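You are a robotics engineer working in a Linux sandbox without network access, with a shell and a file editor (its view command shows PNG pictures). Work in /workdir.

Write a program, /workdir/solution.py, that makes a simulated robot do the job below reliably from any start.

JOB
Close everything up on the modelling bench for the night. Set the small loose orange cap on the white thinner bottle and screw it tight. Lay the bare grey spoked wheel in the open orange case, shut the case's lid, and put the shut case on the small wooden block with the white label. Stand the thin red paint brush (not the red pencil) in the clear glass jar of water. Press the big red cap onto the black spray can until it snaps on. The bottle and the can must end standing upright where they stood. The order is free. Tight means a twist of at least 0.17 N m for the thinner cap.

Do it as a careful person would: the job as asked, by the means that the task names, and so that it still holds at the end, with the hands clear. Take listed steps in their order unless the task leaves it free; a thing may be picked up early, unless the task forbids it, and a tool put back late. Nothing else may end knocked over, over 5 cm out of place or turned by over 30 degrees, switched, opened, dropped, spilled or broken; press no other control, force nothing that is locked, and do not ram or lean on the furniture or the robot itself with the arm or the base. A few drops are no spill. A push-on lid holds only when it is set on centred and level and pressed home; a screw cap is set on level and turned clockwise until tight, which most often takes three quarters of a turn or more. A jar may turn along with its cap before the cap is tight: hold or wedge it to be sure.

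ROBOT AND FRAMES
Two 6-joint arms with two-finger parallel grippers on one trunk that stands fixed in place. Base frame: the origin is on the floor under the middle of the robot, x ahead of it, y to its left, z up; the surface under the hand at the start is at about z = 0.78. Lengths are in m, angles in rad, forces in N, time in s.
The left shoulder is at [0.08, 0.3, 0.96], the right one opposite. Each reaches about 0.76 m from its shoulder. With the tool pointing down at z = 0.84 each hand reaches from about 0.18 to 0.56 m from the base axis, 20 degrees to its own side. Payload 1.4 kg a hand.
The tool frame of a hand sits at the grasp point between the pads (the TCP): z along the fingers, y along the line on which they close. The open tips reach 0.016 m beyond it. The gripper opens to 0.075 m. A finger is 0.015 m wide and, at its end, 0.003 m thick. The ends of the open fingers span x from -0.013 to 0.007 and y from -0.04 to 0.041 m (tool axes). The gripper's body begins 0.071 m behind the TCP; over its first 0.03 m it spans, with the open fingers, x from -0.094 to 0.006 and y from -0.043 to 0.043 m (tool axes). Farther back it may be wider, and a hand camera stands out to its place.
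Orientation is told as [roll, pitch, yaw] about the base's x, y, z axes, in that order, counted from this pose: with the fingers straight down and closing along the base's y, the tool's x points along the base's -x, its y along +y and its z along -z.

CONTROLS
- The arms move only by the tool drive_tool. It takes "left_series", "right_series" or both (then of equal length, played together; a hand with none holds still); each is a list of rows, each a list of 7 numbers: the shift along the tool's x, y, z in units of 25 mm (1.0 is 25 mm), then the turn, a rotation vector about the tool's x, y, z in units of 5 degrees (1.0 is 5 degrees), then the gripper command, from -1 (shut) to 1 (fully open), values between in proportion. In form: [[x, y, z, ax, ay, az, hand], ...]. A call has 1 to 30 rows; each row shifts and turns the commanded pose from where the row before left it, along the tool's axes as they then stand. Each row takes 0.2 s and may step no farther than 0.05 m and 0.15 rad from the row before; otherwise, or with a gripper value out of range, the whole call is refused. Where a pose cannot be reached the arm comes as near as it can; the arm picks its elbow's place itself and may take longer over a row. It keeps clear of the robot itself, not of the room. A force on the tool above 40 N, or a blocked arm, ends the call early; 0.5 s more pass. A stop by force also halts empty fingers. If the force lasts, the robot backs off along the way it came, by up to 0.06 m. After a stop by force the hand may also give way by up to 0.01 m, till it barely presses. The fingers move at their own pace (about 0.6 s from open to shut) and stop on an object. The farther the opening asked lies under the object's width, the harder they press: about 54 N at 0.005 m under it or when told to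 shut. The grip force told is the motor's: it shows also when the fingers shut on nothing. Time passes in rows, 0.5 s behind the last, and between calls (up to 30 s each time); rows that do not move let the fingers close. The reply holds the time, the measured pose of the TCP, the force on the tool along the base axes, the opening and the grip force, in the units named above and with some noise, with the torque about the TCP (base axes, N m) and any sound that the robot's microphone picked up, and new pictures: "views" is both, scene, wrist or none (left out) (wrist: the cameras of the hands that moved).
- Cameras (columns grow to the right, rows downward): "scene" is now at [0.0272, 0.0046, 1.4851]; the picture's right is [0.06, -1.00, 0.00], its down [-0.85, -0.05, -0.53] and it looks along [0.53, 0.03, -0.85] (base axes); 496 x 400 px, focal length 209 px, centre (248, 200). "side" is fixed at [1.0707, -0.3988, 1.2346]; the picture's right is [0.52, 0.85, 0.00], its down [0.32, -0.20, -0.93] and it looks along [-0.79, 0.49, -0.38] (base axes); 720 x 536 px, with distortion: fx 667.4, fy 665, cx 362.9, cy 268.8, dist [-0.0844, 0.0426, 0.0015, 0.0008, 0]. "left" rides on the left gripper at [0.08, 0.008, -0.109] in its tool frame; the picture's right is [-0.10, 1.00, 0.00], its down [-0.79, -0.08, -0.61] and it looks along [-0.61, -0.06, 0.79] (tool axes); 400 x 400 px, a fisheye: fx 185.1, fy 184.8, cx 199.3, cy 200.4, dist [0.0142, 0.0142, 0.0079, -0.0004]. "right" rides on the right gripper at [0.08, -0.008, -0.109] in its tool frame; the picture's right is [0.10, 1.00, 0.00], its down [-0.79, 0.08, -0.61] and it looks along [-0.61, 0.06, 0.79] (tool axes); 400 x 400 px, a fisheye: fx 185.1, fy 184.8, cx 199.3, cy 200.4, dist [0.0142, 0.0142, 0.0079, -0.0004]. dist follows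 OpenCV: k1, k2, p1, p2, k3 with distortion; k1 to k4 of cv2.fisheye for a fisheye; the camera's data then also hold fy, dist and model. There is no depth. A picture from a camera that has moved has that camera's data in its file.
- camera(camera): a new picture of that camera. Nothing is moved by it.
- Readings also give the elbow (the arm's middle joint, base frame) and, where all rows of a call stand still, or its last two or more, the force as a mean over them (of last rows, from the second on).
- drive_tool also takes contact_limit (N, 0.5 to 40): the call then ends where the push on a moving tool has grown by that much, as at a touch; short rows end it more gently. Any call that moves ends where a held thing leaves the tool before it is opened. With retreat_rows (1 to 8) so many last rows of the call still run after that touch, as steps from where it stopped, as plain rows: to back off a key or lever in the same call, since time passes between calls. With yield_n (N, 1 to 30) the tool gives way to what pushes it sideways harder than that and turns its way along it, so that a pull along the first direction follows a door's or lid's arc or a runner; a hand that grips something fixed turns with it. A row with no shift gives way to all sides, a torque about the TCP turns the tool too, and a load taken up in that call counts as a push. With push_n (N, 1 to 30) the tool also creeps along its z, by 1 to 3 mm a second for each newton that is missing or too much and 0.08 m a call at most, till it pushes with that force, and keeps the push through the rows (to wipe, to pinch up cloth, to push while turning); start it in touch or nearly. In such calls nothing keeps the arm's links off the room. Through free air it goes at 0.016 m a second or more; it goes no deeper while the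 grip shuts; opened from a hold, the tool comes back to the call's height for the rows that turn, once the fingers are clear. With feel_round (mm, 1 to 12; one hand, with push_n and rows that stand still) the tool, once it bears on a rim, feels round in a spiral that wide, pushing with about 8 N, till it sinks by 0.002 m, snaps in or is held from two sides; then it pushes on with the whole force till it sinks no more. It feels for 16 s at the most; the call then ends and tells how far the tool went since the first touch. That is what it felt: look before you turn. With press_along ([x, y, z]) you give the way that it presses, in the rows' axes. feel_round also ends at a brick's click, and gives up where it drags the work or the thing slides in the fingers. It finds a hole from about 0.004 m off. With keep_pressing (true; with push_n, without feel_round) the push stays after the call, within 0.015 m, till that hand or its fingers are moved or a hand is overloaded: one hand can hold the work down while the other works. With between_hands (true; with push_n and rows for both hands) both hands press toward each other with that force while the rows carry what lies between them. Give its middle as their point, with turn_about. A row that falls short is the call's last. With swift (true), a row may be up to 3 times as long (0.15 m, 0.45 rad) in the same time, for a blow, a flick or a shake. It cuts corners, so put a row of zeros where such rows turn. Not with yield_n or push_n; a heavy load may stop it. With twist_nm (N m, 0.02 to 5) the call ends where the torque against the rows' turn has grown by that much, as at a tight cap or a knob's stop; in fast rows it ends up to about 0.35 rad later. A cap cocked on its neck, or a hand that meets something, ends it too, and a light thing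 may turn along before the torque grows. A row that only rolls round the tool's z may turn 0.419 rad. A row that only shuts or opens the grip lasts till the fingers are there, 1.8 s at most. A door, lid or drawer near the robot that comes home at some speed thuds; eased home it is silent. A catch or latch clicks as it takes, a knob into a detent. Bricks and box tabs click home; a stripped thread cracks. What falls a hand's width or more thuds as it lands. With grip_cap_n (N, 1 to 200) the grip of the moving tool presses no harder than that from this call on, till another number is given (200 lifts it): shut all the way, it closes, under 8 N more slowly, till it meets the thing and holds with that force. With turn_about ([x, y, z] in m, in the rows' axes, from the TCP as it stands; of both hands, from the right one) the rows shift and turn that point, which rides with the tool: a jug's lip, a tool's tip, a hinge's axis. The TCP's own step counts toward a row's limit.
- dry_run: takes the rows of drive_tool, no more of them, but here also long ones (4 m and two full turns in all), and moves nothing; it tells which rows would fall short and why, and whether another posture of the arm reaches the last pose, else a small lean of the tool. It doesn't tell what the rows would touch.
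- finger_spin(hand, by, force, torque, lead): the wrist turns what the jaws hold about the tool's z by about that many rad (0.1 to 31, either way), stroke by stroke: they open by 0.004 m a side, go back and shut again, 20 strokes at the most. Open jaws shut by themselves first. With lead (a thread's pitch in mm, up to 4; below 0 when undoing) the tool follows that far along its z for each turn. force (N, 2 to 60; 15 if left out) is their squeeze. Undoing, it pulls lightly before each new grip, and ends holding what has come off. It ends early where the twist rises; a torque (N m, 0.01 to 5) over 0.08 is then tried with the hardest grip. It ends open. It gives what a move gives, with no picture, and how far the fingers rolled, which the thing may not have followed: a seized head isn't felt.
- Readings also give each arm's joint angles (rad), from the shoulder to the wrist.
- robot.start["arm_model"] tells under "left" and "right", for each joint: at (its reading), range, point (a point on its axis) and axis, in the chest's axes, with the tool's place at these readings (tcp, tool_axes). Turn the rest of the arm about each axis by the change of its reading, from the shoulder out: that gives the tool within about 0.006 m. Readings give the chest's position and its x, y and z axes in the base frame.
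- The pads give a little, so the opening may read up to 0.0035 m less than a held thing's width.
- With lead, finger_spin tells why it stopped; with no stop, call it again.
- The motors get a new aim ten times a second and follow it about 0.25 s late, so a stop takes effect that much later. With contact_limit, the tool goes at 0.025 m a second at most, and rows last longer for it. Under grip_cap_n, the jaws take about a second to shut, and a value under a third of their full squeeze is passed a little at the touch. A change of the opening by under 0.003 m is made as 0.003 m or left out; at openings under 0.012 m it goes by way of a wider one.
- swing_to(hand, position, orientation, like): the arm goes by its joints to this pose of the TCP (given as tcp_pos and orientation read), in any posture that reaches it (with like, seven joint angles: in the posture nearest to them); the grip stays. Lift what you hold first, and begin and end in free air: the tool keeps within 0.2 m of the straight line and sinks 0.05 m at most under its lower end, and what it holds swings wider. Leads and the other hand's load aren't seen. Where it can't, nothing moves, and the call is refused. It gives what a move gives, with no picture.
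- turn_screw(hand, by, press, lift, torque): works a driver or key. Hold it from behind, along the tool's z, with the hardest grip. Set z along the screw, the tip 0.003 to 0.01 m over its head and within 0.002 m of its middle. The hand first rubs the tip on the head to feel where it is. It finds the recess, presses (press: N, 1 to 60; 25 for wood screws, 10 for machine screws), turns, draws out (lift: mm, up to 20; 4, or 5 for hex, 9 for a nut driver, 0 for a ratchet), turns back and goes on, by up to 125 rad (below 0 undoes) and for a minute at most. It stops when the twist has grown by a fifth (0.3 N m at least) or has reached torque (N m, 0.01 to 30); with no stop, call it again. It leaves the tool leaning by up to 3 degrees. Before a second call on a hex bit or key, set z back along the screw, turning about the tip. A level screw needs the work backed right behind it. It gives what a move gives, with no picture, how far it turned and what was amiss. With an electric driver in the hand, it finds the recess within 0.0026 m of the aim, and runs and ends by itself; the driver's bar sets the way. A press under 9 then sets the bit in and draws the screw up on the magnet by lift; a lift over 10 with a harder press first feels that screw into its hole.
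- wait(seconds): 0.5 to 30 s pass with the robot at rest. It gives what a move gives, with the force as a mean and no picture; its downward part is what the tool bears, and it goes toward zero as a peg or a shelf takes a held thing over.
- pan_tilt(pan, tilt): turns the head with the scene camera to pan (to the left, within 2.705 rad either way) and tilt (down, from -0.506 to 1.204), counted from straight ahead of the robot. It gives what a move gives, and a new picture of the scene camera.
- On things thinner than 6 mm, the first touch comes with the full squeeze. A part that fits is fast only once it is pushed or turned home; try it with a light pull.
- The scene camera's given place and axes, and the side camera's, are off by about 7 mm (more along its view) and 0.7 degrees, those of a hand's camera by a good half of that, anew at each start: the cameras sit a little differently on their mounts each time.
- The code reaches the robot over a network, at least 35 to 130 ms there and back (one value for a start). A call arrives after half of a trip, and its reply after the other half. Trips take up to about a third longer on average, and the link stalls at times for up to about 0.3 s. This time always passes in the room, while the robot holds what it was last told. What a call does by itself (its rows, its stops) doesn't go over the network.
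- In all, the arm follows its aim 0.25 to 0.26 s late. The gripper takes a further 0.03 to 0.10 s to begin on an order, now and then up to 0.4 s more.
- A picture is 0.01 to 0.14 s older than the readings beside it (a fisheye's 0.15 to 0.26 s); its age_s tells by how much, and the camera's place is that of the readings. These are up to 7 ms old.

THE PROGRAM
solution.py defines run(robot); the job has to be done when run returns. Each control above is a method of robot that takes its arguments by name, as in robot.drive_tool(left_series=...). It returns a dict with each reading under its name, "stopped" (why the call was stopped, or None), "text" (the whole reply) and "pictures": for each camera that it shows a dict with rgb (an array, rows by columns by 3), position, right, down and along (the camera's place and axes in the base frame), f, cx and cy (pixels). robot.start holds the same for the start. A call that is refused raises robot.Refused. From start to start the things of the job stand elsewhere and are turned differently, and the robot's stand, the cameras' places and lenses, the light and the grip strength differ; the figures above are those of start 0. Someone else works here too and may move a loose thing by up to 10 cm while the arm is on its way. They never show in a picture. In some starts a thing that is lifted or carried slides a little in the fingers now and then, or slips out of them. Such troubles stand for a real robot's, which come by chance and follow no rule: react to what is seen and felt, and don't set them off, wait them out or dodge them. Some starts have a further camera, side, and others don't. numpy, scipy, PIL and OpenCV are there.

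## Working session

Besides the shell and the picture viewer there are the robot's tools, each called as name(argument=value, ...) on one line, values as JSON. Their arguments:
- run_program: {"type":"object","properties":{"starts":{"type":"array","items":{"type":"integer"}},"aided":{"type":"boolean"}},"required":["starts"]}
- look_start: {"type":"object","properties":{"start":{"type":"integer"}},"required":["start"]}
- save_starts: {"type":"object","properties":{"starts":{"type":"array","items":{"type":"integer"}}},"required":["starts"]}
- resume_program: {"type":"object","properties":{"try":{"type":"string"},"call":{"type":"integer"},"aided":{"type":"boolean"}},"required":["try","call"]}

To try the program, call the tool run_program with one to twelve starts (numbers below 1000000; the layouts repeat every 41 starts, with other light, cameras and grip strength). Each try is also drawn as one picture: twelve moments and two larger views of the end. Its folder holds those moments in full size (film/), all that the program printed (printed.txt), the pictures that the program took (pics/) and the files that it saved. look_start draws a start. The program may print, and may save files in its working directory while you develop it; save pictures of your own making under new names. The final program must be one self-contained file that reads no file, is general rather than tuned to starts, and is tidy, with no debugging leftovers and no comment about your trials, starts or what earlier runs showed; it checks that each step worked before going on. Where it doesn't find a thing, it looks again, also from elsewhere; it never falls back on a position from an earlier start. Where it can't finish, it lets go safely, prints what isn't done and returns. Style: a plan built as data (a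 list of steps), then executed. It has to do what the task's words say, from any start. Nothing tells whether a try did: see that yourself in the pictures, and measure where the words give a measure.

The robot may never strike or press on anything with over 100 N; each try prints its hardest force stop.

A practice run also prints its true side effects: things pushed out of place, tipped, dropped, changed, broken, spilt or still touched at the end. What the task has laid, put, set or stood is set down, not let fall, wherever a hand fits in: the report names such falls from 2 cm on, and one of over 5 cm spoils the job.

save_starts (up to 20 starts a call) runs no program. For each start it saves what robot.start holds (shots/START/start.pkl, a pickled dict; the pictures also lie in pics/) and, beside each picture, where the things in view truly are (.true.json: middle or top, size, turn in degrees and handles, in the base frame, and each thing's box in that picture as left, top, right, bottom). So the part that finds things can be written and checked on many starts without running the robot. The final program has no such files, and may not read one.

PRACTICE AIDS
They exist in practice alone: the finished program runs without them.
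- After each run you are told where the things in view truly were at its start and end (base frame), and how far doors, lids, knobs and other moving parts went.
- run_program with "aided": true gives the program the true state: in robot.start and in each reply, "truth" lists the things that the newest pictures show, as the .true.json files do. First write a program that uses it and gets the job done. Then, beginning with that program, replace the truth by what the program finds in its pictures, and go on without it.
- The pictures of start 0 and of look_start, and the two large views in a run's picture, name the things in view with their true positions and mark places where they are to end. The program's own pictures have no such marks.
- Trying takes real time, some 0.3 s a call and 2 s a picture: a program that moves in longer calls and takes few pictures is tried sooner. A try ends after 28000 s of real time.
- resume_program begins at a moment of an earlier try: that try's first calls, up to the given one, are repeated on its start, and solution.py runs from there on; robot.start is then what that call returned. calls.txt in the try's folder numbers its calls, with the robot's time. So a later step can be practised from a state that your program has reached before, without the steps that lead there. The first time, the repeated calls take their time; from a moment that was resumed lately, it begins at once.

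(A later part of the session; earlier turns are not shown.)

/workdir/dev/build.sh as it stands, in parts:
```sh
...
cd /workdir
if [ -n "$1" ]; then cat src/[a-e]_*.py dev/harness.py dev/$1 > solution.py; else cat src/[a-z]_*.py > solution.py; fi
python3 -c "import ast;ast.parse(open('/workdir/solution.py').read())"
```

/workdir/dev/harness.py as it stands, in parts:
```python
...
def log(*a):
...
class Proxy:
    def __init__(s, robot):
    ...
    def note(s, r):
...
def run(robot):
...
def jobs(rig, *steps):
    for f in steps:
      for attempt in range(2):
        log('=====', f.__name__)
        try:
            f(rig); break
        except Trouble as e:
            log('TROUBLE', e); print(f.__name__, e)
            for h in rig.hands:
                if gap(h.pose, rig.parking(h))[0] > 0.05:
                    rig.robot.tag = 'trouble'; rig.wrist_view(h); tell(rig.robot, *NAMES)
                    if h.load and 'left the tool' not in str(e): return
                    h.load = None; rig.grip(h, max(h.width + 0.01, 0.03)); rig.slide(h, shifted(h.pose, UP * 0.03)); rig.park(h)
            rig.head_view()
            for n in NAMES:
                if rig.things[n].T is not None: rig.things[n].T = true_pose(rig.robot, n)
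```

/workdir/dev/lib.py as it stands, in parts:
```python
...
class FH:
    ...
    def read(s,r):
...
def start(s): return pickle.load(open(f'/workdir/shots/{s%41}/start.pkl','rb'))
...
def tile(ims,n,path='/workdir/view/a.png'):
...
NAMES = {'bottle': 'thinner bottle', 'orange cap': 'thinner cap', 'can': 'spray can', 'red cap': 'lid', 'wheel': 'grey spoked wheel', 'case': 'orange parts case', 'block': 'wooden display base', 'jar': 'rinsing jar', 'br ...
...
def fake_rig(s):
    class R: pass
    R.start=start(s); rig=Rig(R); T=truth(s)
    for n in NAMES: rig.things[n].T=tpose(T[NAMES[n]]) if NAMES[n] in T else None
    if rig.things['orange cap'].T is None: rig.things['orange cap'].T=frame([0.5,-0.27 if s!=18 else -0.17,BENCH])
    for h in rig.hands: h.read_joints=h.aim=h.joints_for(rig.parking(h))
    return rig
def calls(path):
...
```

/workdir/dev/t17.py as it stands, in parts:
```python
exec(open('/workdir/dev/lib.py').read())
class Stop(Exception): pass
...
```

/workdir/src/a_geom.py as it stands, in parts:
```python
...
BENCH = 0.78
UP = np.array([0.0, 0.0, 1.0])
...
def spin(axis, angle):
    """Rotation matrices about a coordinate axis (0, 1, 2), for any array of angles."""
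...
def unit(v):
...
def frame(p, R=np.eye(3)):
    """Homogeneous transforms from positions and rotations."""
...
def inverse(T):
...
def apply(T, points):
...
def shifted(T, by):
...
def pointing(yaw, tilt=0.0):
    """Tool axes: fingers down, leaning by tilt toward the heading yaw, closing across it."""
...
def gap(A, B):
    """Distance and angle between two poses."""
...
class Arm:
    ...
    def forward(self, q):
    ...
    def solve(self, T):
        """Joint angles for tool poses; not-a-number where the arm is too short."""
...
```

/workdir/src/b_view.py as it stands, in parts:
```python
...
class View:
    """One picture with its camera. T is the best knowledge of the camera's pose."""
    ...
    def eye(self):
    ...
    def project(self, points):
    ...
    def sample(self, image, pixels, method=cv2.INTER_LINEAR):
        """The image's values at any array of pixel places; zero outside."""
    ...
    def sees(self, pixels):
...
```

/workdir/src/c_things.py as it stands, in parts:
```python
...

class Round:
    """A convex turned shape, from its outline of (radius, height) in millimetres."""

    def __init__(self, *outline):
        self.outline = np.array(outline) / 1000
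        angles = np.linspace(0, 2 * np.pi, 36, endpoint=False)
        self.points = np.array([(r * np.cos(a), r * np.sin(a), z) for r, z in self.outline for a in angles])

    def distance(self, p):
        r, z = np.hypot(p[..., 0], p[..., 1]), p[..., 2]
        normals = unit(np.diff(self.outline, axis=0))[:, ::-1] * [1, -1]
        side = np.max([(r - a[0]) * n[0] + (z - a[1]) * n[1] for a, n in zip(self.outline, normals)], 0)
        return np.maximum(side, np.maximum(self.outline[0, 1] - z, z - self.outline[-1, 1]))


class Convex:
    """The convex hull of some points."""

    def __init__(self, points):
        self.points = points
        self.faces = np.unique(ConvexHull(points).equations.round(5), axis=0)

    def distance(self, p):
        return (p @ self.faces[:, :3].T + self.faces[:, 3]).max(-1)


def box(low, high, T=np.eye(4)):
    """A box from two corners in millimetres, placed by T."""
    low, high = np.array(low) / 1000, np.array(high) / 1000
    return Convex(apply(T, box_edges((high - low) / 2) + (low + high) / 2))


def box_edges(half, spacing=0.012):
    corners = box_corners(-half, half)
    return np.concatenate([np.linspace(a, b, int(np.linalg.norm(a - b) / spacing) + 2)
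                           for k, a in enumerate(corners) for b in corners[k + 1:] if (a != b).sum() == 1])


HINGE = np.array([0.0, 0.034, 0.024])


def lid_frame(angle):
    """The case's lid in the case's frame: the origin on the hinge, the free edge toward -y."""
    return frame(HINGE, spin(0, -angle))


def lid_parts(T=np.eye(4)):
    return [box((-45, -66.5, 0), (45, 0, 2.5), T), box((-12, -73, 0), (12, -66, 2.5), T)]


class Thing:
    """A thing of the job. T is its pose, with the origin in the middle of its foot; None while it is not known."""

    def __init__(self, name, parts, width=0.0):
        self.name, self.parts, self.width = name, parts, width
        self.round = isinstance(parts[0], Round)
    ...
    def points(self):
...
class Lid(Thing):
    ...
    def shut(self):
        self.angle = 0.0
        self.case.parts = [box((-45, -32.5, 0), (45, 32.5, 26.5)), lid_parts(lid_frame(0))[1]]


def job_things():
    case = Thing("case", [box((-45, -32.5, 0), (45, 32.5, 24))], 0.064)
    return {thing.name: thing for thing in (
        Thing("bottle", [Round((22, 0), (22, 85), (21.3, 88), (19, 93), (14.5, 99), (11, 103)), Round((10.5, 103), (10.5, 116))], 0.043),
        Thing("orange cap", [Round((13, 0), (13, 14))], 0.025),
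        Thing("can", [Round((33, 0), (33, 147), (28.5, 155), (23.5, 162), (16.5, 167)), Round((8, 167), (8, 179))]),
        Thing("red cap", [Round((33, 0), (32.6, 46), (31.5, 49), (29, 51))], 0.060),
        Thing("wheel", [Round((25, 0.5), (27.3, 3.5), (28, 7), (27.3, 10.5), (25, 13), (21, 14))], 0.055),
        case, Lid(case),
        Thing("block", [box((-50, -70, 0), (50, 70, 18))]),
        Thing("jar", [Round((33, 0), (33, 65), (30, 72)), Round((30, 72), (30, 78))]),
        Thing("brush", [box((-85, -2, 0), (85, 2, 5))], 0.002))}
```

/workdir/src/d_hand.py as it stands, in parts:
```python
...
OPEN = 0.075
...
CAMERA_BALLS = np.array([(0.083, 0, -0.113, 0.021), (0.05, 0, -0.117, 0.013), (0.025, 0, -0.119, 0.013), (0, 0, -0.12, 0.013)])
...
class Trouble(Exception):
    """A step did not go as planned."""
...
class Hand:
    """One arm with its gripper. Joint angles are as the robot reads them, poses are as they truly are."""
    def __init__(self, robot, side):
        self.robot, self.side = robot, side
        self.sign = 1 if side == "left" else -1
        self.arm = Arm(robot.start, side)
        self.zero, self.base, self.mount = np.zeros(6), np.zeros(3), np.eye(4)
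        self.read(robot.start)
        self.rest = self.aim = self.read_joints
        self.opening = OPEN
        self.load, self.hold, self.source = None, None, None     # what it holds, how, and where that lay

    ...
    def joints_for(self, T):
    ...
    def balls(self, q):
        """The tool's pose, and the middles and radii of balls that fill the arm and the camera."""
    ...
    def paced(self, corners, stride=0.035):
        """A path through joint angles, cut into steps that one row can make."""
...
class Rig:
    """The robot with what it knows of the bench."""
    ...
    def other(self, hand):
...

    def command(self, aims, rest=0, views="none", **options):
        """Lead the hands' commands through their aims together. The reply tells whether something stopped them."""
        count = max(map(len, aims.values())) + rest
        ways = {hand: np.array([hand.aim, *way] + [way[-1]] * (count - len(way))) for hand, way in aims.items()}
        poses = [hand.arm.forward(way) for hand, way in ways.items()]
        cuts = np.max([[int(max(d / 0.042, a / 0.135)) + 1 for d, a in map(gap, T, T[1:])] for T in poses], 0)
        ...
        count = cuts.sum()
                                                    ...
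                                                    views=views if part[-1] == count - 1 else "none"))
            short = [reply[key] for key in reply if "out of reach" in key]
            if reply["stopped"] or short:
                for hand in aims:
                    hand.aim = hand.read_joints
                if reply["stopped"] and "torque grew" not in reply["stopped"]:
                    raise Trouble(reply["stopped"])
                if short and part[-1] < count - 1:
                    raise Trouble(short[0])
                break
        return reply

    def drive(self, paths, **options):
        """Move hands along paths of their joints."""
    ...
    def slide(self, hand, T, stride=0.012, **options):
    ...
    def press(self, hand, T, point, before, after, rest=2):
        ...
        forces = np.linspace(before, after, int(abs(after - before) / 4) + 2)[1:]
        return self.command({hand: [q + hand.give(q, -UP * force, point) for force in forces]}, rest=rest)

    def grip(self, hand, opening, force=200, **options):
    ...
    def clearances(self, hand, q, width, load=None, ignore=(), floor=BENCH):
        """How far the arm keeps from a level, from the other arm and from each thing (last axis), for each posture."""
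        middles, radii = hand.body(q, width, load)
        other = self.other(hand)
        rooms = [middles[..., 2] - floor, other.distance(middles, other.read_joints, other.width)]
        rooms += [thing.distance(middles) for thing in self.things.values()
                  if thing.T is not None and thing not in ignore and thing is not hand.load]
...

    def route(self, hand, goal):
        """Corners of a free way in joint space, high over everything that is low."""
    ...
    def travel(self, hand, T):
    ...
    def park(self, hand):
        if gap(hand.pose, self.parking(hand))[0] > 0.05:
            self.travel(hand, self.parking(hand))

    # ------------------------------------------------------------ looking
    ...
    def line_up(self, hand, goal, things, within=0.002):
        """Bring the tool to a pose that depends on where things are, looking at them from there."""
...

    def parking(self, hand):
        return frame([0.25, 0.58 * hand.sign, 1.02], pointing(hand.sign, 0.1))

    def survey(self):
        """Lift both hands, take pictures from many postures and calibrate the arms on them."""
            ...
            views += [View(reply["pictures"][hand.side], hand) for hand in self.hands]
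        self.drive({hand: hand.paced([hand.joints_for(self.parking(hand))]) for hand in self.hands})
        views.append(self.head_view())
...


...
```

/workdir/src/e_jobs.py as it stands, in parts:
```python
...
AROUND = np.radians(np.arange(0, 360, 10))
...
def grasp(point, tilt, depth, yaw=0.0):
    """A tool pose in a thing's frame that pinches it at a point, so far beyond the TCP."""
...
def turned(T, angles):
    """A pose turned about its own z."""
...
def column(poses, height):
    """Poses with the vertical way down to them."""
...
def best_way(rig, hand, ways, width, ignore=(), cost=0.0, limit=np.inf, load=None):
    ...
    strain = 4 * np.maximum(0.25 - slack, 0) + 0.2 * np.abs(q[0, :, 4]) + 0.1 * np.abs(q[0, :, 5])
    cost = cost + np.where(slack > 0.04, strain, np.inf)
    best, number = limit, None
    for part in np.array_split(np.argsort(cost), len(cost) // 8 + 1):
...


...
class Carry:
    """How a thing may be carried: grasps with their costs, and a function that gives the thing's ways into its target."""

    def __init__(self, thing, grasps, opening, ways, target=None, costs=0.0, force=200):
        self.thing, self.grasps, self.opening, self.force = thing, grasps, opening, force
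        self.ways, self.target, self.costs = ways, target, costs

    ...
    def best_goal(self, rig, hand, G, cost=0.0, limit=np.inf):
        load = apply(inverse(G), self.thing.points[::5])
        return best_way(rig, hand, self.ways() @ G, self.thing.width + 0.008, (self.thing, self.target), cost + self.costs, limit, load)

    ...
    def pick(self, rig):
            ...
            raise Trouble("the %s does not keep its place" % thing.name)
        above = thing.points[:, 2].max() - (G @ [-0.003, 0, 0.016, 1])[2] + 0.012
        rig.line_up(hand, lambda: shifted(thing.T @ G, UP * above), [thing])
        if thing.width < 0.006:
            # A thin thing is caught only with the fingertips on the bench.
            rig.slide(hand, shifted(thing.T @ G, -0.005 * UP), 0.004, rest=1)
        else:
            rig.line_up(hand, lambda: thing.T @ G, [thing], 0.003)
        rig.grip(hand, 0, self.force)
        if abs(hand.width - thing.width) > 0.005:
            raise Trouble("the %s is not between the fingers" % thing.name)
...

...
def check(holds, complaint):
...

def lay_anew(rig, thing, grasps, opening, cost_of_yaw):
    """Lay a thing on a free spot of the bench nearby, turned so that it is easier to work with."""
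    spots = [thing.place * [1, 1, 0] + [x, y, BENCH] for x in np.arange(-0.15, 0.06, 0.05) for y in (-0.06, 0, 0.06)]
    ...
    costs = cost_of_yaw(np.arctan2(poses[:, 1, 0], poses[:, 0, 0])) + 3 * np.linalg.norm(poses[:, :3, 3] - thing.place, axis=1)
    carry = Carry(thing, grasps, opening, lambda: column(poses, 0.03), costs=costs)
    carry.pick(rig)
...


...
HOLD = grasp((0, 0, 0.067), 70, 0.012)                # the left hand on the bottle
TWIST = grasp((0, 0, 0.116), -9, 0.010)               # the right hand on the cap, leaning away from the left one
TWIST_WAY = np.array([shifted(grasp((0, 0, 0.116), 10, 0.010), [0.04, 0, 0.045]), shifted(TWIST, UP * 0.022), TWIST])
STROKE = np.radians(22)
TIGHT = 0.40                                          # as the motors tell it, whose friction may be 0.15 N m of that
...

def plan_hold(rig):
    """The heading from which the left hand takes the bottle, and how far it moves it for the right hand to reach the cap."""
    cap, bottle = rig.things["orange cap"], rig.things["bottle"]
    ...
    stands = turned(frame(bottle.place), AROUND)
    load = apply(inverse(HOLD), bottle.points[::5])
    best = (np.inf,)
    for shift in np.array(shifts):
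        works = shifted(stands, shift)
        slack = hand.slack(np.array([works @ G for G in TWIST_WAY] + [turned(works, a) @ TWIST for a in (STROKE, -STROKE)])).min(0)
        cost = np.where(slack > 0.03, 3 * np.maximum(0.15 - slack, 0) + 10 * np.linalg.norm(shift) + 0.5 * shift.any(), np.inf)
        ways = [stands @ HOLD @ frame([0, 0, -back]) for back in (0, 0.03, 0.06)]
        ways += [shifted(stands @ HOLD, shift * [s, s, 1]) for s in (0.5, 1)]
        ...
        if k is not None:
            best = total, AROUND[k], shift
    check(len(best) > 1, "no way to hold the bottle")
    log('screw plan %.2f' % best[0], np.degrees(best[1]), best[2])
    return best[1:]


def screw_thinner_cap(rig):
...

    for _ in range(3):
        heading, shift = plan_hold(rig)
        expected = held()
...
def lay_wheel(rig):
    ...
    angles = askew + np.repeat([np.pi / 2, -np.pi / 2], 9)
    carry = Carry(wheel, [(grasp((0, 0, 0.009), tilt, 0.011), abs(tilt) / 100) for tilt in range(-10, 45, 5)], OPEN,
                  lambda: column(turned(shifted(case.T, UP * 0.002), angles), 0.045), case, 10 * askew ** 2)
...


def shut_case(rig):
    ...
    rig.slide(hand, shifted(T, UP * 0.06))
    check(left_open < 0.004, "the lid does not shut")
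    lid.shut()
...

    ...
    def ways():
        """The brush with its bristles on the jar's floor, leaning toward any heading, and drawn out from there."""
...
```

View /workdir/view/a.png

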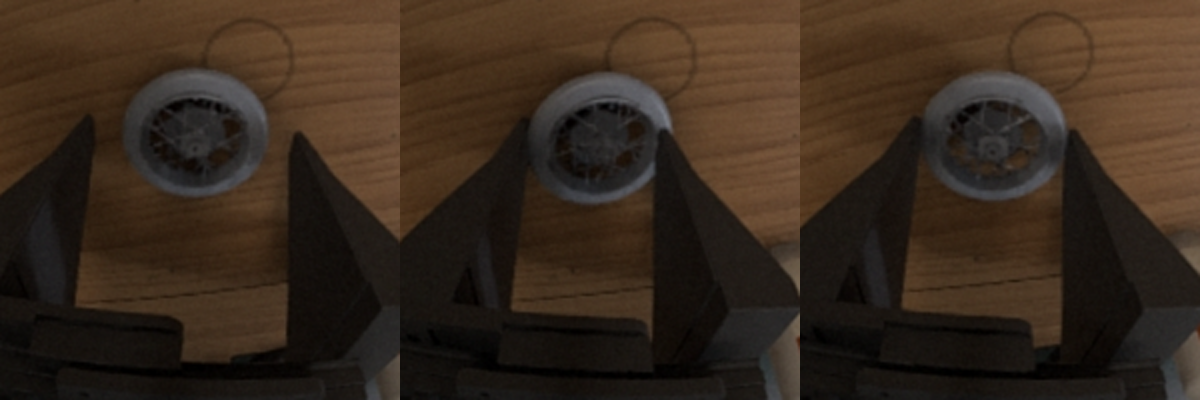

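```bash
cd /workdir; python3 - <<'E'
import re
def sub(f,a,b,n=1):
    s=open(f).read(); assert s.count(a)>=1,(f,a); open(f,'w').write(s.replace(a,b) if n==0 else s.replace(a,b,n))
D='src/d_hand.py'; E='src/e_jobs.py'; C='src/c_things.py'
open(C,'a').write('''

def trunk_distance(points):
    """How far points are from the robot's own beam and shoulders, with the margin that it keeps to them."""
    x, y, z = np.moveaxis(points, -1, 0)
    return np.minimum(np.maximum(x - 0.165, z - 0.875), np.maximum(np.hypot(x - 0.06, np.abs(y) - 0.3) - 0.07, z - 1.03))
''')
sub(D,'''        """How far the arm keeps from a level, from the other arm and from each thing (last axis), for each posture."""''','''        """How far the arm keeps from a level, the other arm, the trunk and each thing (last axis), for each posture."""''')
sub(D,'''        rooms = [middles[..., 2] - floor, other.distance(middles, other.read_joints, other.width)]
''','''        rooms = [middles[..., 2] - floor, other.distance(middles, other.read_joints, other.width) - 0.02,
                 np.where(np.arange(len(radii)) < 9, 1.0, trunk_distance(middles))]
''')
sub(D,'''        if gap(hand.pose, self.parking(hand))[0] > 0.05:
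            self.travel(hand, self.parking(hand))
''','''        if np.abs(hand.read_joints - hand.parking).max() > 0.1:
            self.drive({hand: hand.paced(self.route(hand, hand.parking))})
''')
sub(D,'''    def parking(self, hand):
        return frame([0.25, 0.58 * hand.sign, 1.02], pointing(hand.sign, 0.1))

''','')
sub(D,"hand.paced([hand.joints_for(self.parking(hand))])","hand.paced([hand.parking])")
sub(D,'''        self.opening = OPEN
        self.load,''','''        self.parking = self.arm.solve(frame([0.25, 0.58 * self.sign, 1.02], pointing(self.sign, 0.2)))
        self.shunned = []                                        # postures in which the arm was stopped
        self.opening = OPEN
        self.load,''')
sub(D,'''    def command(self, aims, rest=0, views="none", **options):
        """Lead the hands' commands through their aims together. The reply tells whether something stopped them."""''','''    def command(self, aims, rest=0, views="none", expect="torque grew", **options):
        """Lead the hands' commands through their aims together. Any stop but the expected one is trouble."""''')
sub(D,'''            short = [reply[key] for key in reply if "out of reach" in key]
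            if reply["stopped"] or short:
                for hand in aims:
                    hand.aim = hand.read_joints
                if reply["stopped"] and "torque grew" not in reply["stopped"]:
                    raise Trouble(reply["stopped"])
                if short and part[-1] < count - 1:
                    raise Trouble(short[0])
                break
''','''            short = "".join(reply[key] for key in reply if "out of reach" in key)
            if reply["stopped"] or short:
                for hand in aims:
                    hand.aim = hand.read_joints
                if expect in (reply["stopped"] or "") or not reply["stopped"] and "would meet" not in short and part[-1] == count - 1:
                    break
                for hand in aims:
                    hand.shunned += [] if "left the tool" in str(reply["stopped"]) else [hand.read_joints]
                raise Trouble(reply["stopped"] or short)
''')
sub(D,'''for force in forces]}, rest=rest)''','''for force in forces]}, rest=rest, expect="blocked")''')
sub(E,'''    cost = cost + np.where(slack > 0.04, strain, np.inf)
''','''    for posture in hand.shunned:
        strain += 3 * np.exp(-((q - posture) ** 2).sum(-1) / 0.3 ** 2).max(0)
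    cost = cost + np.where(slack > 0.04, strain, np.inf)
''')
sub(E,'''    def __init__(self, thing, grasps, opening, ways, target=None, costs=0.0, force=200):
        self.thing, self.grasps, self.opening, self.force = thing, grasps, opening, force
''','''    def __init__(self, thing, grasps, opening, ways, target=None, costs=0.0, force=200, width=None):
        self.thing, self.grasps, self.opening, self.force, self.width = thing, grasps, opening, force, width or thing.width
''')
sub(E,"self.ways() @ G, self.thing.width + 0.008,","self.ways() @ G, self.width + 0.008,")
sub(E,'''        if thing.width < 0.006:
            # A thin thing is caught only with the fingertips on the bench.
            rig.slide(hand, shifted(thing.T @ G, -0.005 * UP), 0.004, rest=1)
        else:
            rig.line_up(hand, lambda: thing.T @ G, [thing], 0.003)
        rig.grip(hand, 0, self.force)
        if abs(hand.width - thing.width) > 0.005:''','''        if tips < 0.002:
            # A flat thing is caught only with the fingertips on the bench.
            rig.slide(hand, shifted(thing.T @ G, -0.004 * UP), 0.004, rest=1)
        else:
            rig.line_up(hand, lambda: thing.T @ G, [thing], 0.003)
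        rig.grip(hand, 0, self.force)
        if abs(hand.width - self.width) > 0.005:''')
sub(E,'''        above = thing.points[:, 2].max() - (G @ [-0.003, 0, 0.016, 1])[2] + 0.012
''','''        tips = (G @ [-0.003, 0, 0.016, 1])[2]
        above = (thing.points[:, 2].max() if self.width == thing.width else 0.024) - tips + 0.012
''')
sub(E,"above = (thing.points[:, 2].max() if self.width == thing.width else 0.024) - tips + 0.012","above = thing.points[:, 2].max() - tips + 0.012")
sub(E,"def lay_anew(rig, thing, grasps, opening, cost_of_yaw):","def lay_anew(rig, thing, grasps, opening, cost_of_yaw):")
sub(E,"lambda: column(poses, 0.03), costs=costs)","lambda: column(poses, 0.03), costs=costs, width=0.002)")
sub(E,'''    """Lay a thing on a free spot''','''    """Take a thing by a thin part and lay it on a free spot''')
sub(E,"grasp((0, 0, 0.009), tilt, 0.011), abs(tilt) / 100)","grasp((0, 0, 0.0065), tilt, 0.011), abs(tilt) / 100)")
sub(E,'''TWIST = grasp((0, 0, 0.116), -9, 0.010)               # the right hand on the cap, leaning away from the left one
TWIST_WAY = np.array([shifted(grasp((0, 0, 0.116), 10, 0.010), [0.04, 0, 0.045]), shifted(TWIST, UP * 0.022), TWIST])
''','')
sub(E,'''def plan_hold(rig):
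    """The heading from which the left hand takes the bottle, and how far it moves it for the right hand to reach the cap."""''','''def way_to_cap(lean):
    """Poses by which the right hand comes to the cap, leaning away from the left hand."""
    G = grasp((0, 0, 0.116), -lean, 0.010)
    return np.array([shifted(grasp((0, 0, 0.116), 12 - lean, 0.010), [0.04, 0, 0.045]), shifted(G, [0.004, 0, 0.022]), G])


def plan_hold(rig):
    """The left hand's heading to the bottle, how far it moves it for the right hand to reach the cap, and that hand's way."""''')
sub(E,'''        slack = hand.slack(np.array([works @ G for G in TWIST_WAY] + [turned(works, a) @ TWIST for a in (STROKE, -STROKE)])).min(0)
        cost = np.where(slack > 0.03, 3 * np.maximum(0.15 - slack, 0) + 10 * np.linalg.norm(shift) + 0.5 * shift.any(), np.inf)
''','''        _, middles, radii = holder.balls(holder.joints_for(works @ HOLD) - holder.zero)
        costs = []
        for lean in leans:
            way = way_to_cap(lean)
            q = hand.joints_for(np.array([works @ G for G in way] + [turned(works, a) @ way[-1] for a in (STROKE, -STROKE)]))
            slack = hand.arm.slack(q).min(0)
            # The robot keeps the right camera off the left wrist, and goes by its readings in that.
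            camera = apply(hand.arm.forward(q), CAMERA_BALLS[:1, :3]) + holder.base
            room = (np.linalg.norm(camera - middles, axis=-1) - radii).min((0, 2)) - CAMERA_BALLS[0, 3]
            cost = 3 * np.maximum(0.15 - slack, 0) + 100 * np.maximum(0.044 + 0.008 * len(hand.shunned) - room, 0) + lean / 100
            costs.append(np.where(slack > 0.03, cost, np.inf))
        cost = np.min(costs, 0) + 10 * np.linalg.norm(shift) + 0.5 * shift.any()
''')
sub(E,"best = total, AROUND[k], shift","best = total, AROUND[k], shift, way_to_cap(leans[np.argmin(costs, 0)[k]])")
sub(E,"    load = apply(inverse(HOLD), bottle.points[::5])\n","    load, leans = apply(inverse(HOLD), bottle.points[::5]), (9, 13, 17, 21, 25)\n")
sub(E,"log('screw plan %.2f' % best[0], np.degrees(best[1]), best[2])","log('screw plan %.2f' % best[0], np.degrees(best[1]).round(), best[2], 'lean', np.degrees(np.arcsin(best[3][2, 0, 2])).round())")
sub(E,"heading, shift = plan_hold(rig)","heading, shift, way = plan_hold(rig)")
sub(E,"TWIST_WAY","way",0); sub(E,"TWIST","way[-1]",0)
sub(E,'check(left_open < 0.004,','check(left_open < 0.009,')
sub('dev/harness.py',"gap(h.pose, rig.parking(h))[0] > 0.05","np.abs(h.read_joints - h.parking).max() > 0.1")
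sub('dev/lib.py',"h.joints_for(rig.parking(h))","h.parking")
E
cat dev/t17.py | head -30; time python3 dev/t17.py "range(40)" | cut -c1-150
```

```text
exec(open('/workdir/dev/lib.py').read())
class Stop(Exception): pass
out=[]
def log(*a): out.append(' '.join(str(x) for x in a))
def halt(*a,**k): raise Stop
Rig.park=halt; Rig.travel=halt
t0=time.time()
for s in eval(sys.argv[1]):
    rig=fake_rig(s); th=rig.things; o=[]
    for f in (set_thinner_cap,lay_wheel,shut_case,put_case,cap_can,stand_brush,screw_thinner_cap):
        out.clear()
        try: f(rig)
        except Stop:
            w=out[-1].split()
            if f is screw_thinner_cap: o.append(w[2][:3]+'*'*('0.01' in out[-1])); continue
            k=[i for i,x in enumerate(w) if x in HANDS][0]; o.append('%s%.1f'%(w[k][0],float(w[k-1]))+'*'*(f in (lay_wheel,stand_brush) and len(out)==1))
        except Trouble: o.append('NONE')
        except ValueError: o.append('?')
        if f is set_thinner_cap: th['orange cap'].T=shifted(th['bottle'].T,UP*0.108)
        if f is lay_wheel: th['wheel'].T=None
        if f is shut_case: th['lid'].shut()
        if f is put_case: th['case'].T=shifted(th['block'].T,UP*0.018)
        if f is cap_can: th['red cap'].T=shifted(th['can'].T,UP*0.135)
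    print(s,*o,end='\n' if s%3==2 else ' || ',flush=True)
print(time.time()-t0)
0 r0.3 r1.9 r0.1 l0.5 l0.0 l0.4 0.3 || 1 r0.5 r1.9 r0.2 l0.3 l0.8 l0.3 1.5* || 2 r0.9 r2.0 l0.2 l0.6 l0.0 l1.0 1.8*
3 r1.0 r2.1 l0.2 r0.7 l0.2 l0.4 2.2* || 4 r0.6 l2.0 r0.0 l0.2 l0.3 l0.4 0.4 || 5 r0.0 r2.2 l0.1 r1.7 l0.0 l0.3 0.1
6 r0.3 l2.7* l1.2 r2.9 l0.0 l0.3 0.2 || 7 r0.5 r1.8 l0.2 l0.3 l0.2 l1.5* 1.5* || 8 r1.6 r1.9 r0.1 r0.9 l0.4 r2.0 1.7*
9 r0.2 r1.9 l0.2 r0.5 l0.3 l0.3 0.3 || 10 r0.2 r2.0 l0.3 r0.8 l0.2 l0.3 0.2 || 11 r0.4 r1.8 r0.2 r0.7 l0.0 l0.2 2.0*
12 r0.3 r2.2 r0.1 l0.7 l0.8 l2.5 1.6* || 13 r0.8 r2.0 l0.2 r1.0 l0.0 l1.1 1.9* || 14 r0.0 r1.8 l0.2 l0.7 l0.5 l0.2 0.1
15 r0.2 r1.9 l2.2 l2.3 l0.1 l0.8 0.8 || 16 r0.1 r2.2 l0.1 r0.4 l0.3 l0.8 0.1 || 17 r0.2 r1.9 l0.1 l0.5 l0.3 l0.3 0.4
18 NONE r2.0 r0.1 r0.5 l1.0 l0.3 1.7* || 19 r2.0 l2.1 l0.3 l0.6 l0.2 l1.9 1.2 || 20 r0.4 r1.9 r0.2 l0.9 l0.0 l0.1 1.4*
21 r1.8 r1.9 r0.0 r0.8 l0.0 l0.1 2.2* || 22 r0.1 r1.8 r0.1 r0.7 l0.0 l1.8* 0.1 || 23 r1.3 r4.3 r0.2 l0.5 l0.5 l0.2 0.2
24 r0.3 r1.8 l0.5 l1.0 l0.0 l0.2 0.1 || 25 r0.0 r2.1 l0.1 r0.6 l0.0 l0.1 0.1 || 26 r0.2 r1.9 r0.2 r0.9 l0.3 l0.2 0.1
27 r0.9 r2.0 l0.2 l0.6 l0.7 l0.9 2.7* || 28 r0.7 r1.9 r0.4 r1.7 l0.0 l0.1 2.0* || 29 r0.3 l2.3 l0.2 l0.2 l0.0 l1.4* 1.8*
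30 r0.9 r1.9 r0.2 l0.5 l0.0 l0.1 0.7 || 31 r0.6 l2.7 l0.1 r1.9 l0.6 l4.2 0.3 || 32 r0.2 l1.9 l0.1 l0.5 l0.1 l0.2 0.1
33 r0.8 r2.7 r0.2 l0.5 l0.0 l0.2 2.0* || 34 r0.2 r2.8 r0.1 l0.8 l0.0 l0.9 0.2 || 35 r0.1 r1.9 r0.2 r0.5 l0.3 l0.3 0.1
36 r1.6 r1.9 l0.1 r0.5 l2.7 l0.7 3.6* || 37 r0.4 r1.9 l0.0 r0.5 l0.0 l0.3 0.2 || 38 r1.3 r2.0 r0.3 r0.7 l0.0 l0.3 1.8*
39 r0.3 r1.8 r0.2 r1.0 l0.2 l2.2 1.5* || 39.87863612174988
real	0m40.256s
user	0m39.775s
sys	0m0.359s
```

```bash
cd /workdir
cat >> dev/lib.py <<'E'
def make_set(run):
    """views of a logged aided run with the truth at their time: (survey views, looks)"""
    import re
    s=int(re.search(r'start(\d+)',run).group(1)); C=calls('/workdir/runs/'+run); c=pickle.load(open(f'/workdir/dev/x/cal{s}.pkl','rb'))
    class R: start=C[0][2]
    rig=Rig(R); rig.head_mount=c['head']
    for h in rig.hands: h.zero,h.base,h.mount=c[h.side]
    T={}; out=[]
    for i,(name,k,r,tag) in enumerate(C):
        for t in r.get('truth') or []: T[t['name']]=t
        if 'left_tcp_pos' in r and 'left_force' in r: rig.note(r)
        if i==0 or name=='camera': continue
        for cam,p in r.get('pictures',{}).items():
            if cam=='side': continue
            out.append(dict(i=i,tag=tag,cam=cam,pic=p,truth=dict(T),reply={a:b for a,b in r.items() if a not in ('pictures','truth','text')}))
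    st={a:b for a,b in C[0][2].items() if a not in ('pictures',)}
    pickle.dump(dict(start=st,cal=c,shots=out),open(f'/workdir/dev/x/set_{run}.pkl','wb'))
class Set:
    def __init__(s,run):
        d=pickle.load(open(f'/workdir/dev/x/set_{run}.pkl','rb')); s.shots=d['shots']; c=d['cal']; s.run=run
        class R: start=d['start']
        s.rig=rig=Rig(R); rig.head_mount=c['head']
        for h in rig.hands: h.zero,h.base,h.mount=c[h.side]
        s.survey=[x for x in s.shots if x['tag']=='survey']; s.truth=s.survey[-1]['truth']
    def view(s,x):
        s.rig.note(x['reply'])
        if x['cam']=='scene':
            v=View(x['pic']); v.T=v.told@s.rig.head_mount
        else: v=View(x['pic'],s.rig.hands[x['cam']=='right'])
        return v
SETS=sorted(f[len('/workdir/dev/x/set_'):-4] for f in glob.glob('/workdir/dev/x/set_*.pkl'))
E
python3 - <<'E'
exec(open('/workdir/dev/lib.py').read())
for r in sorted(glob.glob('/workdir/runs/02[01]_*')): make_set(r.split('/')[-1])
S=Set('021_start12'); V=[S.view(x) for x in S.survey]
tile([V[k].rgb for k in (6,8,10,12,14,13)],3)
E
df -h /workdir | tail -1
```

```text
/dev/vda        252G  3.4G   78G   5% /
```

View /workdir/view/a.png

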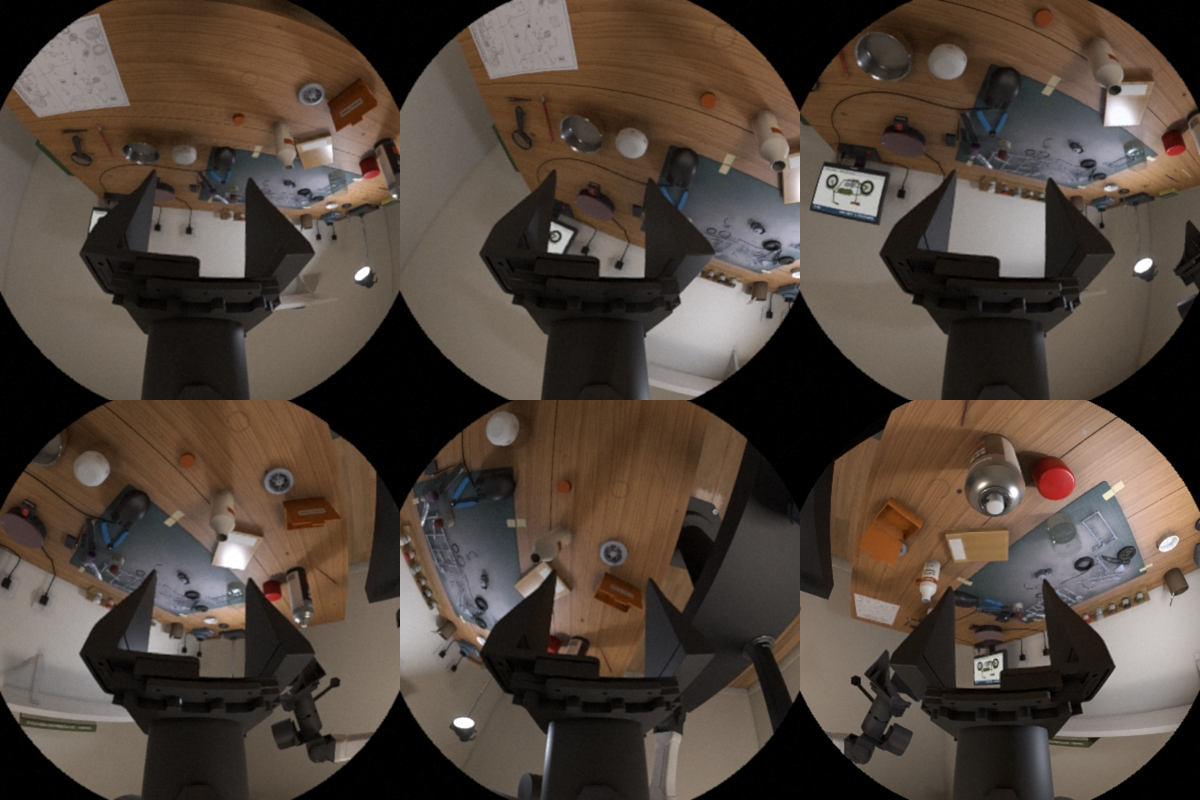

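```bash
cd /workdir; python3 - <<'E'
s=open('src/c_things.py').read()
i=s.index('class Round:'); j=s.index('def box_edges')
s=s[:i]+'''class Convex:
    """The convex hull of some points, of one colour, with marks along its edges."""

    def __init__(self, points, colour=None):
        self.points, self.colour = points, colour
        self.hull = ConvexHull(points)
        self.faces = np.unique(self.hull.equations.round(5), axis=0)

    def distance(self, p):
        return (p @ self.faces[:, :3].T + self.faces[:, 3]).max(-1)

    @functools.cached_property
    def edges(self):
        """For each mark: its place, the stretch of edge that it stands for, and the normals of the faces that meet there."""
        marks, normals = [], self.hull.equations[:, :3]
        for i, neighbours in enumerate(self.hull.neighbors):
            for k, j in enumerate(neighbours):
                if i < j and normals[i] @ normals[j] < 0.9999:
                    a, b = self.points[np.delete(self.hull.simplices[i], k)]
                    count = int(np.linalg.norm(b - a) / 0.003) + 1
                    marks += [(a + (b - a) * (n + 0.5) / count, (b - a) / count, normals[i], normals[j]) for n in range(count)]
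        return np.swapaxes(marks, 0, 1)

    @functools.cached_property
    def inside(self):
        """Points spread through its volume."""
        low, high = self.points.min(0), self.points.max(0)
        points = np.random.default_rng(0).uniform(low, high, (200, 3))
        return points[self.distance(points) < -0.12 * (high - low).min()]

    def hides(self, eye, points):
        """Whether it lies between the eye and each point."""
        start, end = (p @ self.faces[:, :3].T + self.faces[:, 3] + 0.0003 for p in (eye, points))
        crossing = start / np.where(start == end, 1e-12, start - end)
        enters = np.where(start > end, crossing, 0).max(-1)
        leaves = np.where(start < end, crossing, 1).min(-1)
        return np.maximum(enters, 0) < np.minimum(leaves, 1)


class Round(Convex):
    """A turned shape, from its outline of (radius, height) in millimetres."""

    def __init__(self, colour, *outline):
        self.outline = np.array(outline) / 1000
        angles = np.linspace(0, 2 * np.pi, 36, endpoint=False)
        super().__init__(np.array([(r * np.cos(a), r * np.sin(a), z) for r, z in self.outline for a in angles]), colour)

    def distance(self, p):
        r, z = np.hypot(p[..., 0], p[..., 1]), p[..., 2]
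        normals = unit(np.diff(self.outline, axis=0))[:, ::-1] * [1, -1]
        side = np.max([(r - a[0]) * n[0] + (z - a[1]) * n[1] for a, n in zip(self.outline, normals)], 0)
        return np.maximum(side, np.maximum(self.outline[0, 1] - z, z - self.outline[-1, 1]))


def box(colour, low, high, T=np.eye(4)):
    """A box from two corners in millimetres, placed by T."""
    low, high = np.array(low) / 1000, np.array(high) / 1000
    return Convex(apply(T, box_edges((high - low) / 2) + (low + high) / 2), colour)


'''+s[j:]
s=s.replace('[box((-45, -66.5, 0), (45, 0, 2.5), T), box((-12','[box("orange", (-45, -66.5, 0), (45, 0, 2.5), T), box("orange", (-12')
s=s.replace('box((-45, -32.5','box("orange", (-45, -32.5')
s=s.replace('[Round((22, 0)','[Round("white", (22, 0)').replace(' Round((10.5, 103)','\n                         Round("white", (10.5, 103)').replace('Round((13, 0)','Round("orange", (13, 0)')
s=s.replace('Round((33, 0), (33, 147)','Round("grey", (33, 0), (33, 147)').replace('Round((8, 167)','Round("white", (8, 167)').replace('Round((33, 0), (32.6','Round("red", (33, 0), (32.6')
s=s.replace('Round((25, 0.5)','Round("grey", (25, 0.5)').replace('box((-50, -70','box("pale", (-50, -70').replace('Round((33, 0), (33, 65)','Round("glass", (33, 0), (33, 65)').replace('Round((30, 72)','Round("glass", (30, 72)')
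s=s.replace('[box((-85, -2, 0), (85, 2, 5))]','[box("red", (-85, -2, 0), (45, 2, 5)), box("grey", (45, -2, 0), (85, 2, 5))]')
open('src/c_things.py','w').write(s)
E
cat >> dev/lib.py <<'E'
def set_truth(rig,T,held=None):
    """put the rig's things where the truth has them (level things only; others None)"""
    for n in NAMES:
        t=T.get(NAMES[n]); th=rig.things[n]
        if n=='case':
            shut=T['parts case lid']['now']<5
            if shut and rig.things['lid'].angle: rig.things['lid'].shut()
        if t is None: th.T=None; continue
        mid={'case':0.024,'jar':0.078,'brush':0.005}.get(n,th.points[:,2].max())/2
        th.T=frame(np.array(t['centre'])-UP*mid,spin(2,np.radians(t['yaw']))) if t.get('tilt',0)<6 else None
    if not rig.things['lid'].angle: rig.things['wheel'].T=None
E
cat > dev/t22.py <<'E'
exec(open('/workdir/dev/lib.py').read())
def feat(rgb):
    l=np.log(cv2.GaussianBlur(rgb.astype(np.float32),(0,0),0.7)+4); return np.dstack([l.mean(-1),l[...,0]-l[...,1],l[...,1]-l[...,2]])
D={}
rng=np.random.default_rng(0)
for run in SETS:
    S=Set(run); rig=S.rig; W={}
    for x in S.survey:
        v=S.view(x); P=np.c_[rng.uniform(.24,.54,1500),rng.uniform(-.42,.42,1500),np.full(1500,BENCH)]; uv=v.project(P); W.setdefault(x['cam'],[]).append(v.sample(feat(v.rgb),uv)[v.sees(uv)])
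    W={c:np.median(np.vstack(w),0) for c,w in W.items()}; print(run,*[c[0]+str(w) for c,w in W.items()])
    for x in S.shots[:19]+S.shots[19:110:2]:
        v=S.view(x); set_truth(rig,x['truth']); F=feat(v.rgb)-W[x['cam']]
        parts=[(t,p) for t in rig.things.values() if t.T is not None for p in t.parts]
        def add(key,P,own):
            uv=v.project(P); ok=v.sees(uv)&(np.linalg.norm(P-v.eye,axis=1)<(0.5 if x['cam']!='scene' else 2))
            for t,p in parts:
                if t is not own and t.name!='jar' and ok.any(): ok&=~p.hides(apply(inverse(t.T),v.eye[None])[0],apply(inverse(t.T),P))
            D.setdefault(key,[]).append(v.sample(F.astype(np.float32),uv)[ok][:60])
        for t,p in parts: add(t.name+str(t.parts.index(p)),apply(t.T,p.inside),t)
        add('wood',np.c_[rng.uniform(.24,.54,200),rng.uniform(-.42,.42,200),np.full(200,BENCH)],None)
        add('mat',np.c_[rng.uniform(.68,.8,100),rng.uniform(-.2,.25,100),np.full(100,BENCH)],None)
D={k:np.vstack(v) for k,v in D.items()}; pickle.dump(D,open('/workdir/dev/x/col.pkl','wb'))
ims=[]
for k in ['wood','mat','orange cap0','case0','lid0','red cap0','brush0','brush1','bottle0','can0','wheel0','block0']:
    d=D[k]; H=np.histogram2d(-d[:,2],d[:,1],bins=(110,130),range=((-1.1,1.1),(-1,1.6)))[0]; im=cv2.resize((255*(H/H.max())**.35).astype(np.uint8),None,fx=2,fy=2,interpolation=0); im=np.dstack([im]*3)
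    for g in np.arange(-1,1.6,.5): im[:,int((g+1)*100)%260,0]=90+120*(g==0); im[int((1.1-g)*100)%220,:,0]=90+120*(g==0)
    cv2.putText(im,k+' L%.1f %.1f %.1f'%tuple(np.percentile(d[:,0],[10,50,90])),(3,12),0,.42,(0,255,0)); ims.append(im)
tile(ims,4)
E
python3 dev/t22.py
```

```text
020_start0 r[4.49 0.36 0.42] l[4.54 0.36 0.42] s[4.4  0.27 0.36]
020_start7 r[4.31 0.34 0.42] l[4.38 0.32 0.4 ] s[4.32 0.37 0.46]
021_start12 r[4.28 0.34 0.39] l[4.5  0.34 0.38] s[4.42 0.27 0.33]
021_start15 r[4.34 0.34 0.35] l[4.36 0.29 0.3 ] s[4.4  0.31 0.36]
021_start18 r[4.32 0.37 0.42] l[4.41 0.34 0.38] s[4.25 0.35 0.41]
021_start22 r[4.41 0.36 0.43] l[4.4  0.4  0.42] s[4.37 0.36 0.4 ]
021_start29 r[4.32 0.32 0.33] l[4.57 0.23 0.29] s[4.45 0.31 0.34]
021_start31 r[4.12 0.39 0.44] l[4.44 0.28 0.39] s[4.28 0.36 0.45]
021_start36 r[4.27 0.33 0.4 ] l[4.4  0.38 0.42] s[4.43 0.39 0.41]
021_start6 r[4.31 0.35 0.4 ] l[4.3  0.37 0.41] s[4.32 0.32 0.37]
```

View /workdir/view/a.png

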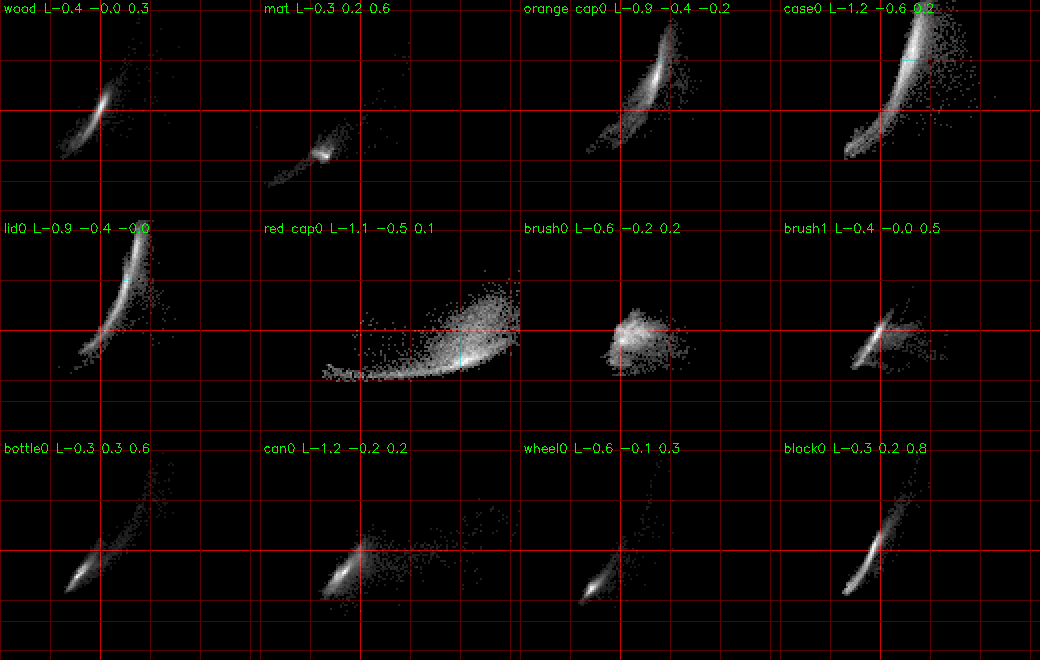

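```bash
cd /workdir
cat > dev/t23.py <<'E'
exec(open('/workdir/dev/lib.py').read())
D=pickle.load(open('/workdir/dev/x/col.pkl','rb'))
for k in ['wood','mat','orange cap0','case0','lid0','red cap0','brush0','bottle0','can0','wheel0','block0']:
    d=D[k]; R=np.exp(d[:,1]+.34); B=np.exp(-d[:,2]-.39); sat=(R-B)/R; hue=(1-B)/(R-B+1e-6)
    print('%-12s'%k,'sat',np.percentile(sat,[5,25,50,75,95]),'hue',np.percentile(hue[sat>.3],[5,25,50,75,95]).round(2) if (sat>.3).sum()>20 else '')
ims=[];ims2=[]
for run in ['020_start0','021_start31','021_start36','020_start7']:
    S=Set(run)
    def rect(x,name,z,hx,hy,res):
        v=S.view(x); set_truth(S.rig,x['truth']); T=S.rig.things[name].T
        X,Y=np.meshgrid(np.arange(-hx,hx,res),np.arange(hy,-hy,-res)); return v.sample(v.rgb,v.project(apply(T,np.stack([X,Y,0*X+z],-1))))
    L=[x for x in S.shots if x['tag']=='look brush']
    ims.append(rect(L[0],'brush',.0025,.1,.012,.0004))
    L=[x for x in S.shots if 'brush,jar' in x['tag']]
    v=S.view(L[0]); set_truth(S.rig,L[0]['truth']); c=v.project(S.rig.things['jar'].place+UP*.04).astype(int)
    ims2.append(cv2.resize(np.pad(v.rgb,((60,60),(60,60),(0,0)))[c[1]:c[1]+120,c[0]:c[0]+120],(250,250),interpolation=cv2.INTER_CUBIC))
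cv2.imwrite('/workdir/view/a.png',np.vstack([np.hstack(ims[:2]),np.hstack(ims[2:]),np.hstack(ims2)])[...,::-1])
E
python3 dev/t23.py
```

```text
wood         sat [0.26 0.45 0.52 0.56 0.6 ] hue [0.39 0.43 0.44 0.46 0.47]
mat          sat [-0.19 -0.12 -0.08 -0.05  0.07] hue [0.04 0.31 0.37 0.43 0.5 ]
orange cap0  sat [0.53 0.71 0.75 0.78 0.83] hue [0.28 0.32 0.33 0.35 0.37]
case0        sat [0.26 0.72 0.79 0.83 0.88] hue [0.31 0.37 0.39 0.41 0.42]
lid0         sat [0.46 0.7  0.78 0.84 0.87] hue [0.36 0.39 0.4  0.41 0.43]
red cap0     sat [0.44 0.73 0.79 0.84 0.9 ] hue [-0.03  0.02  0.05  0.08  0.11]
brush0       sat [0.35 0.49 0.54 0.6  0.65] hue [0.14 0.26 0.32 0.37 0.44]
bottle0      sat [0.09 0.21 0.26 0.33 0.48] hue [0.32 0.43 0.46 0.5  0.52]
can0         sat [0.09 0.21 0.29 0.38 0.54] hue [0.18 0.38 0.43 0.45 0.49]
wheel0       sat [-0.03  0.03  0.07  0.12  0.27] hue [0.22 0.35 0.4  0.43 0.47]
block0       sat [0.02 0.23 0.43 0.51 0.6 ] hue [0.45 0.48 0.5  0.52 0.53]Traceback (most recent call last):
  File "/workdir/dev/t23.py", line 16, in <module>
    ims2.append(cv2.resize(np.pad(v.rgb,((60,60),(60,60),(0,0)))[c[1]:c[1]+120,c[0]:c[0]+120],(250,250),interpolation=cv2.INTER_CUBIC))
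                ~~~~~~~~~~^^^^^^^^^^^^^^^^^^^^^^^^^^^^^^^^^^^^^^^^^^^^^^^^^^^^^^^^^^^^^^^^^^^^^^^^^^^^^^^^^^^^^^^^^^^^^^^^^^^^^^^^^^^^
cv2.error: OpenCV(4.12.0) /io/opencv/modules/imgproc/src/resize.cpp:4208: error: (-215:Assertion failed) !ssize.empty() in function 'resize'
```

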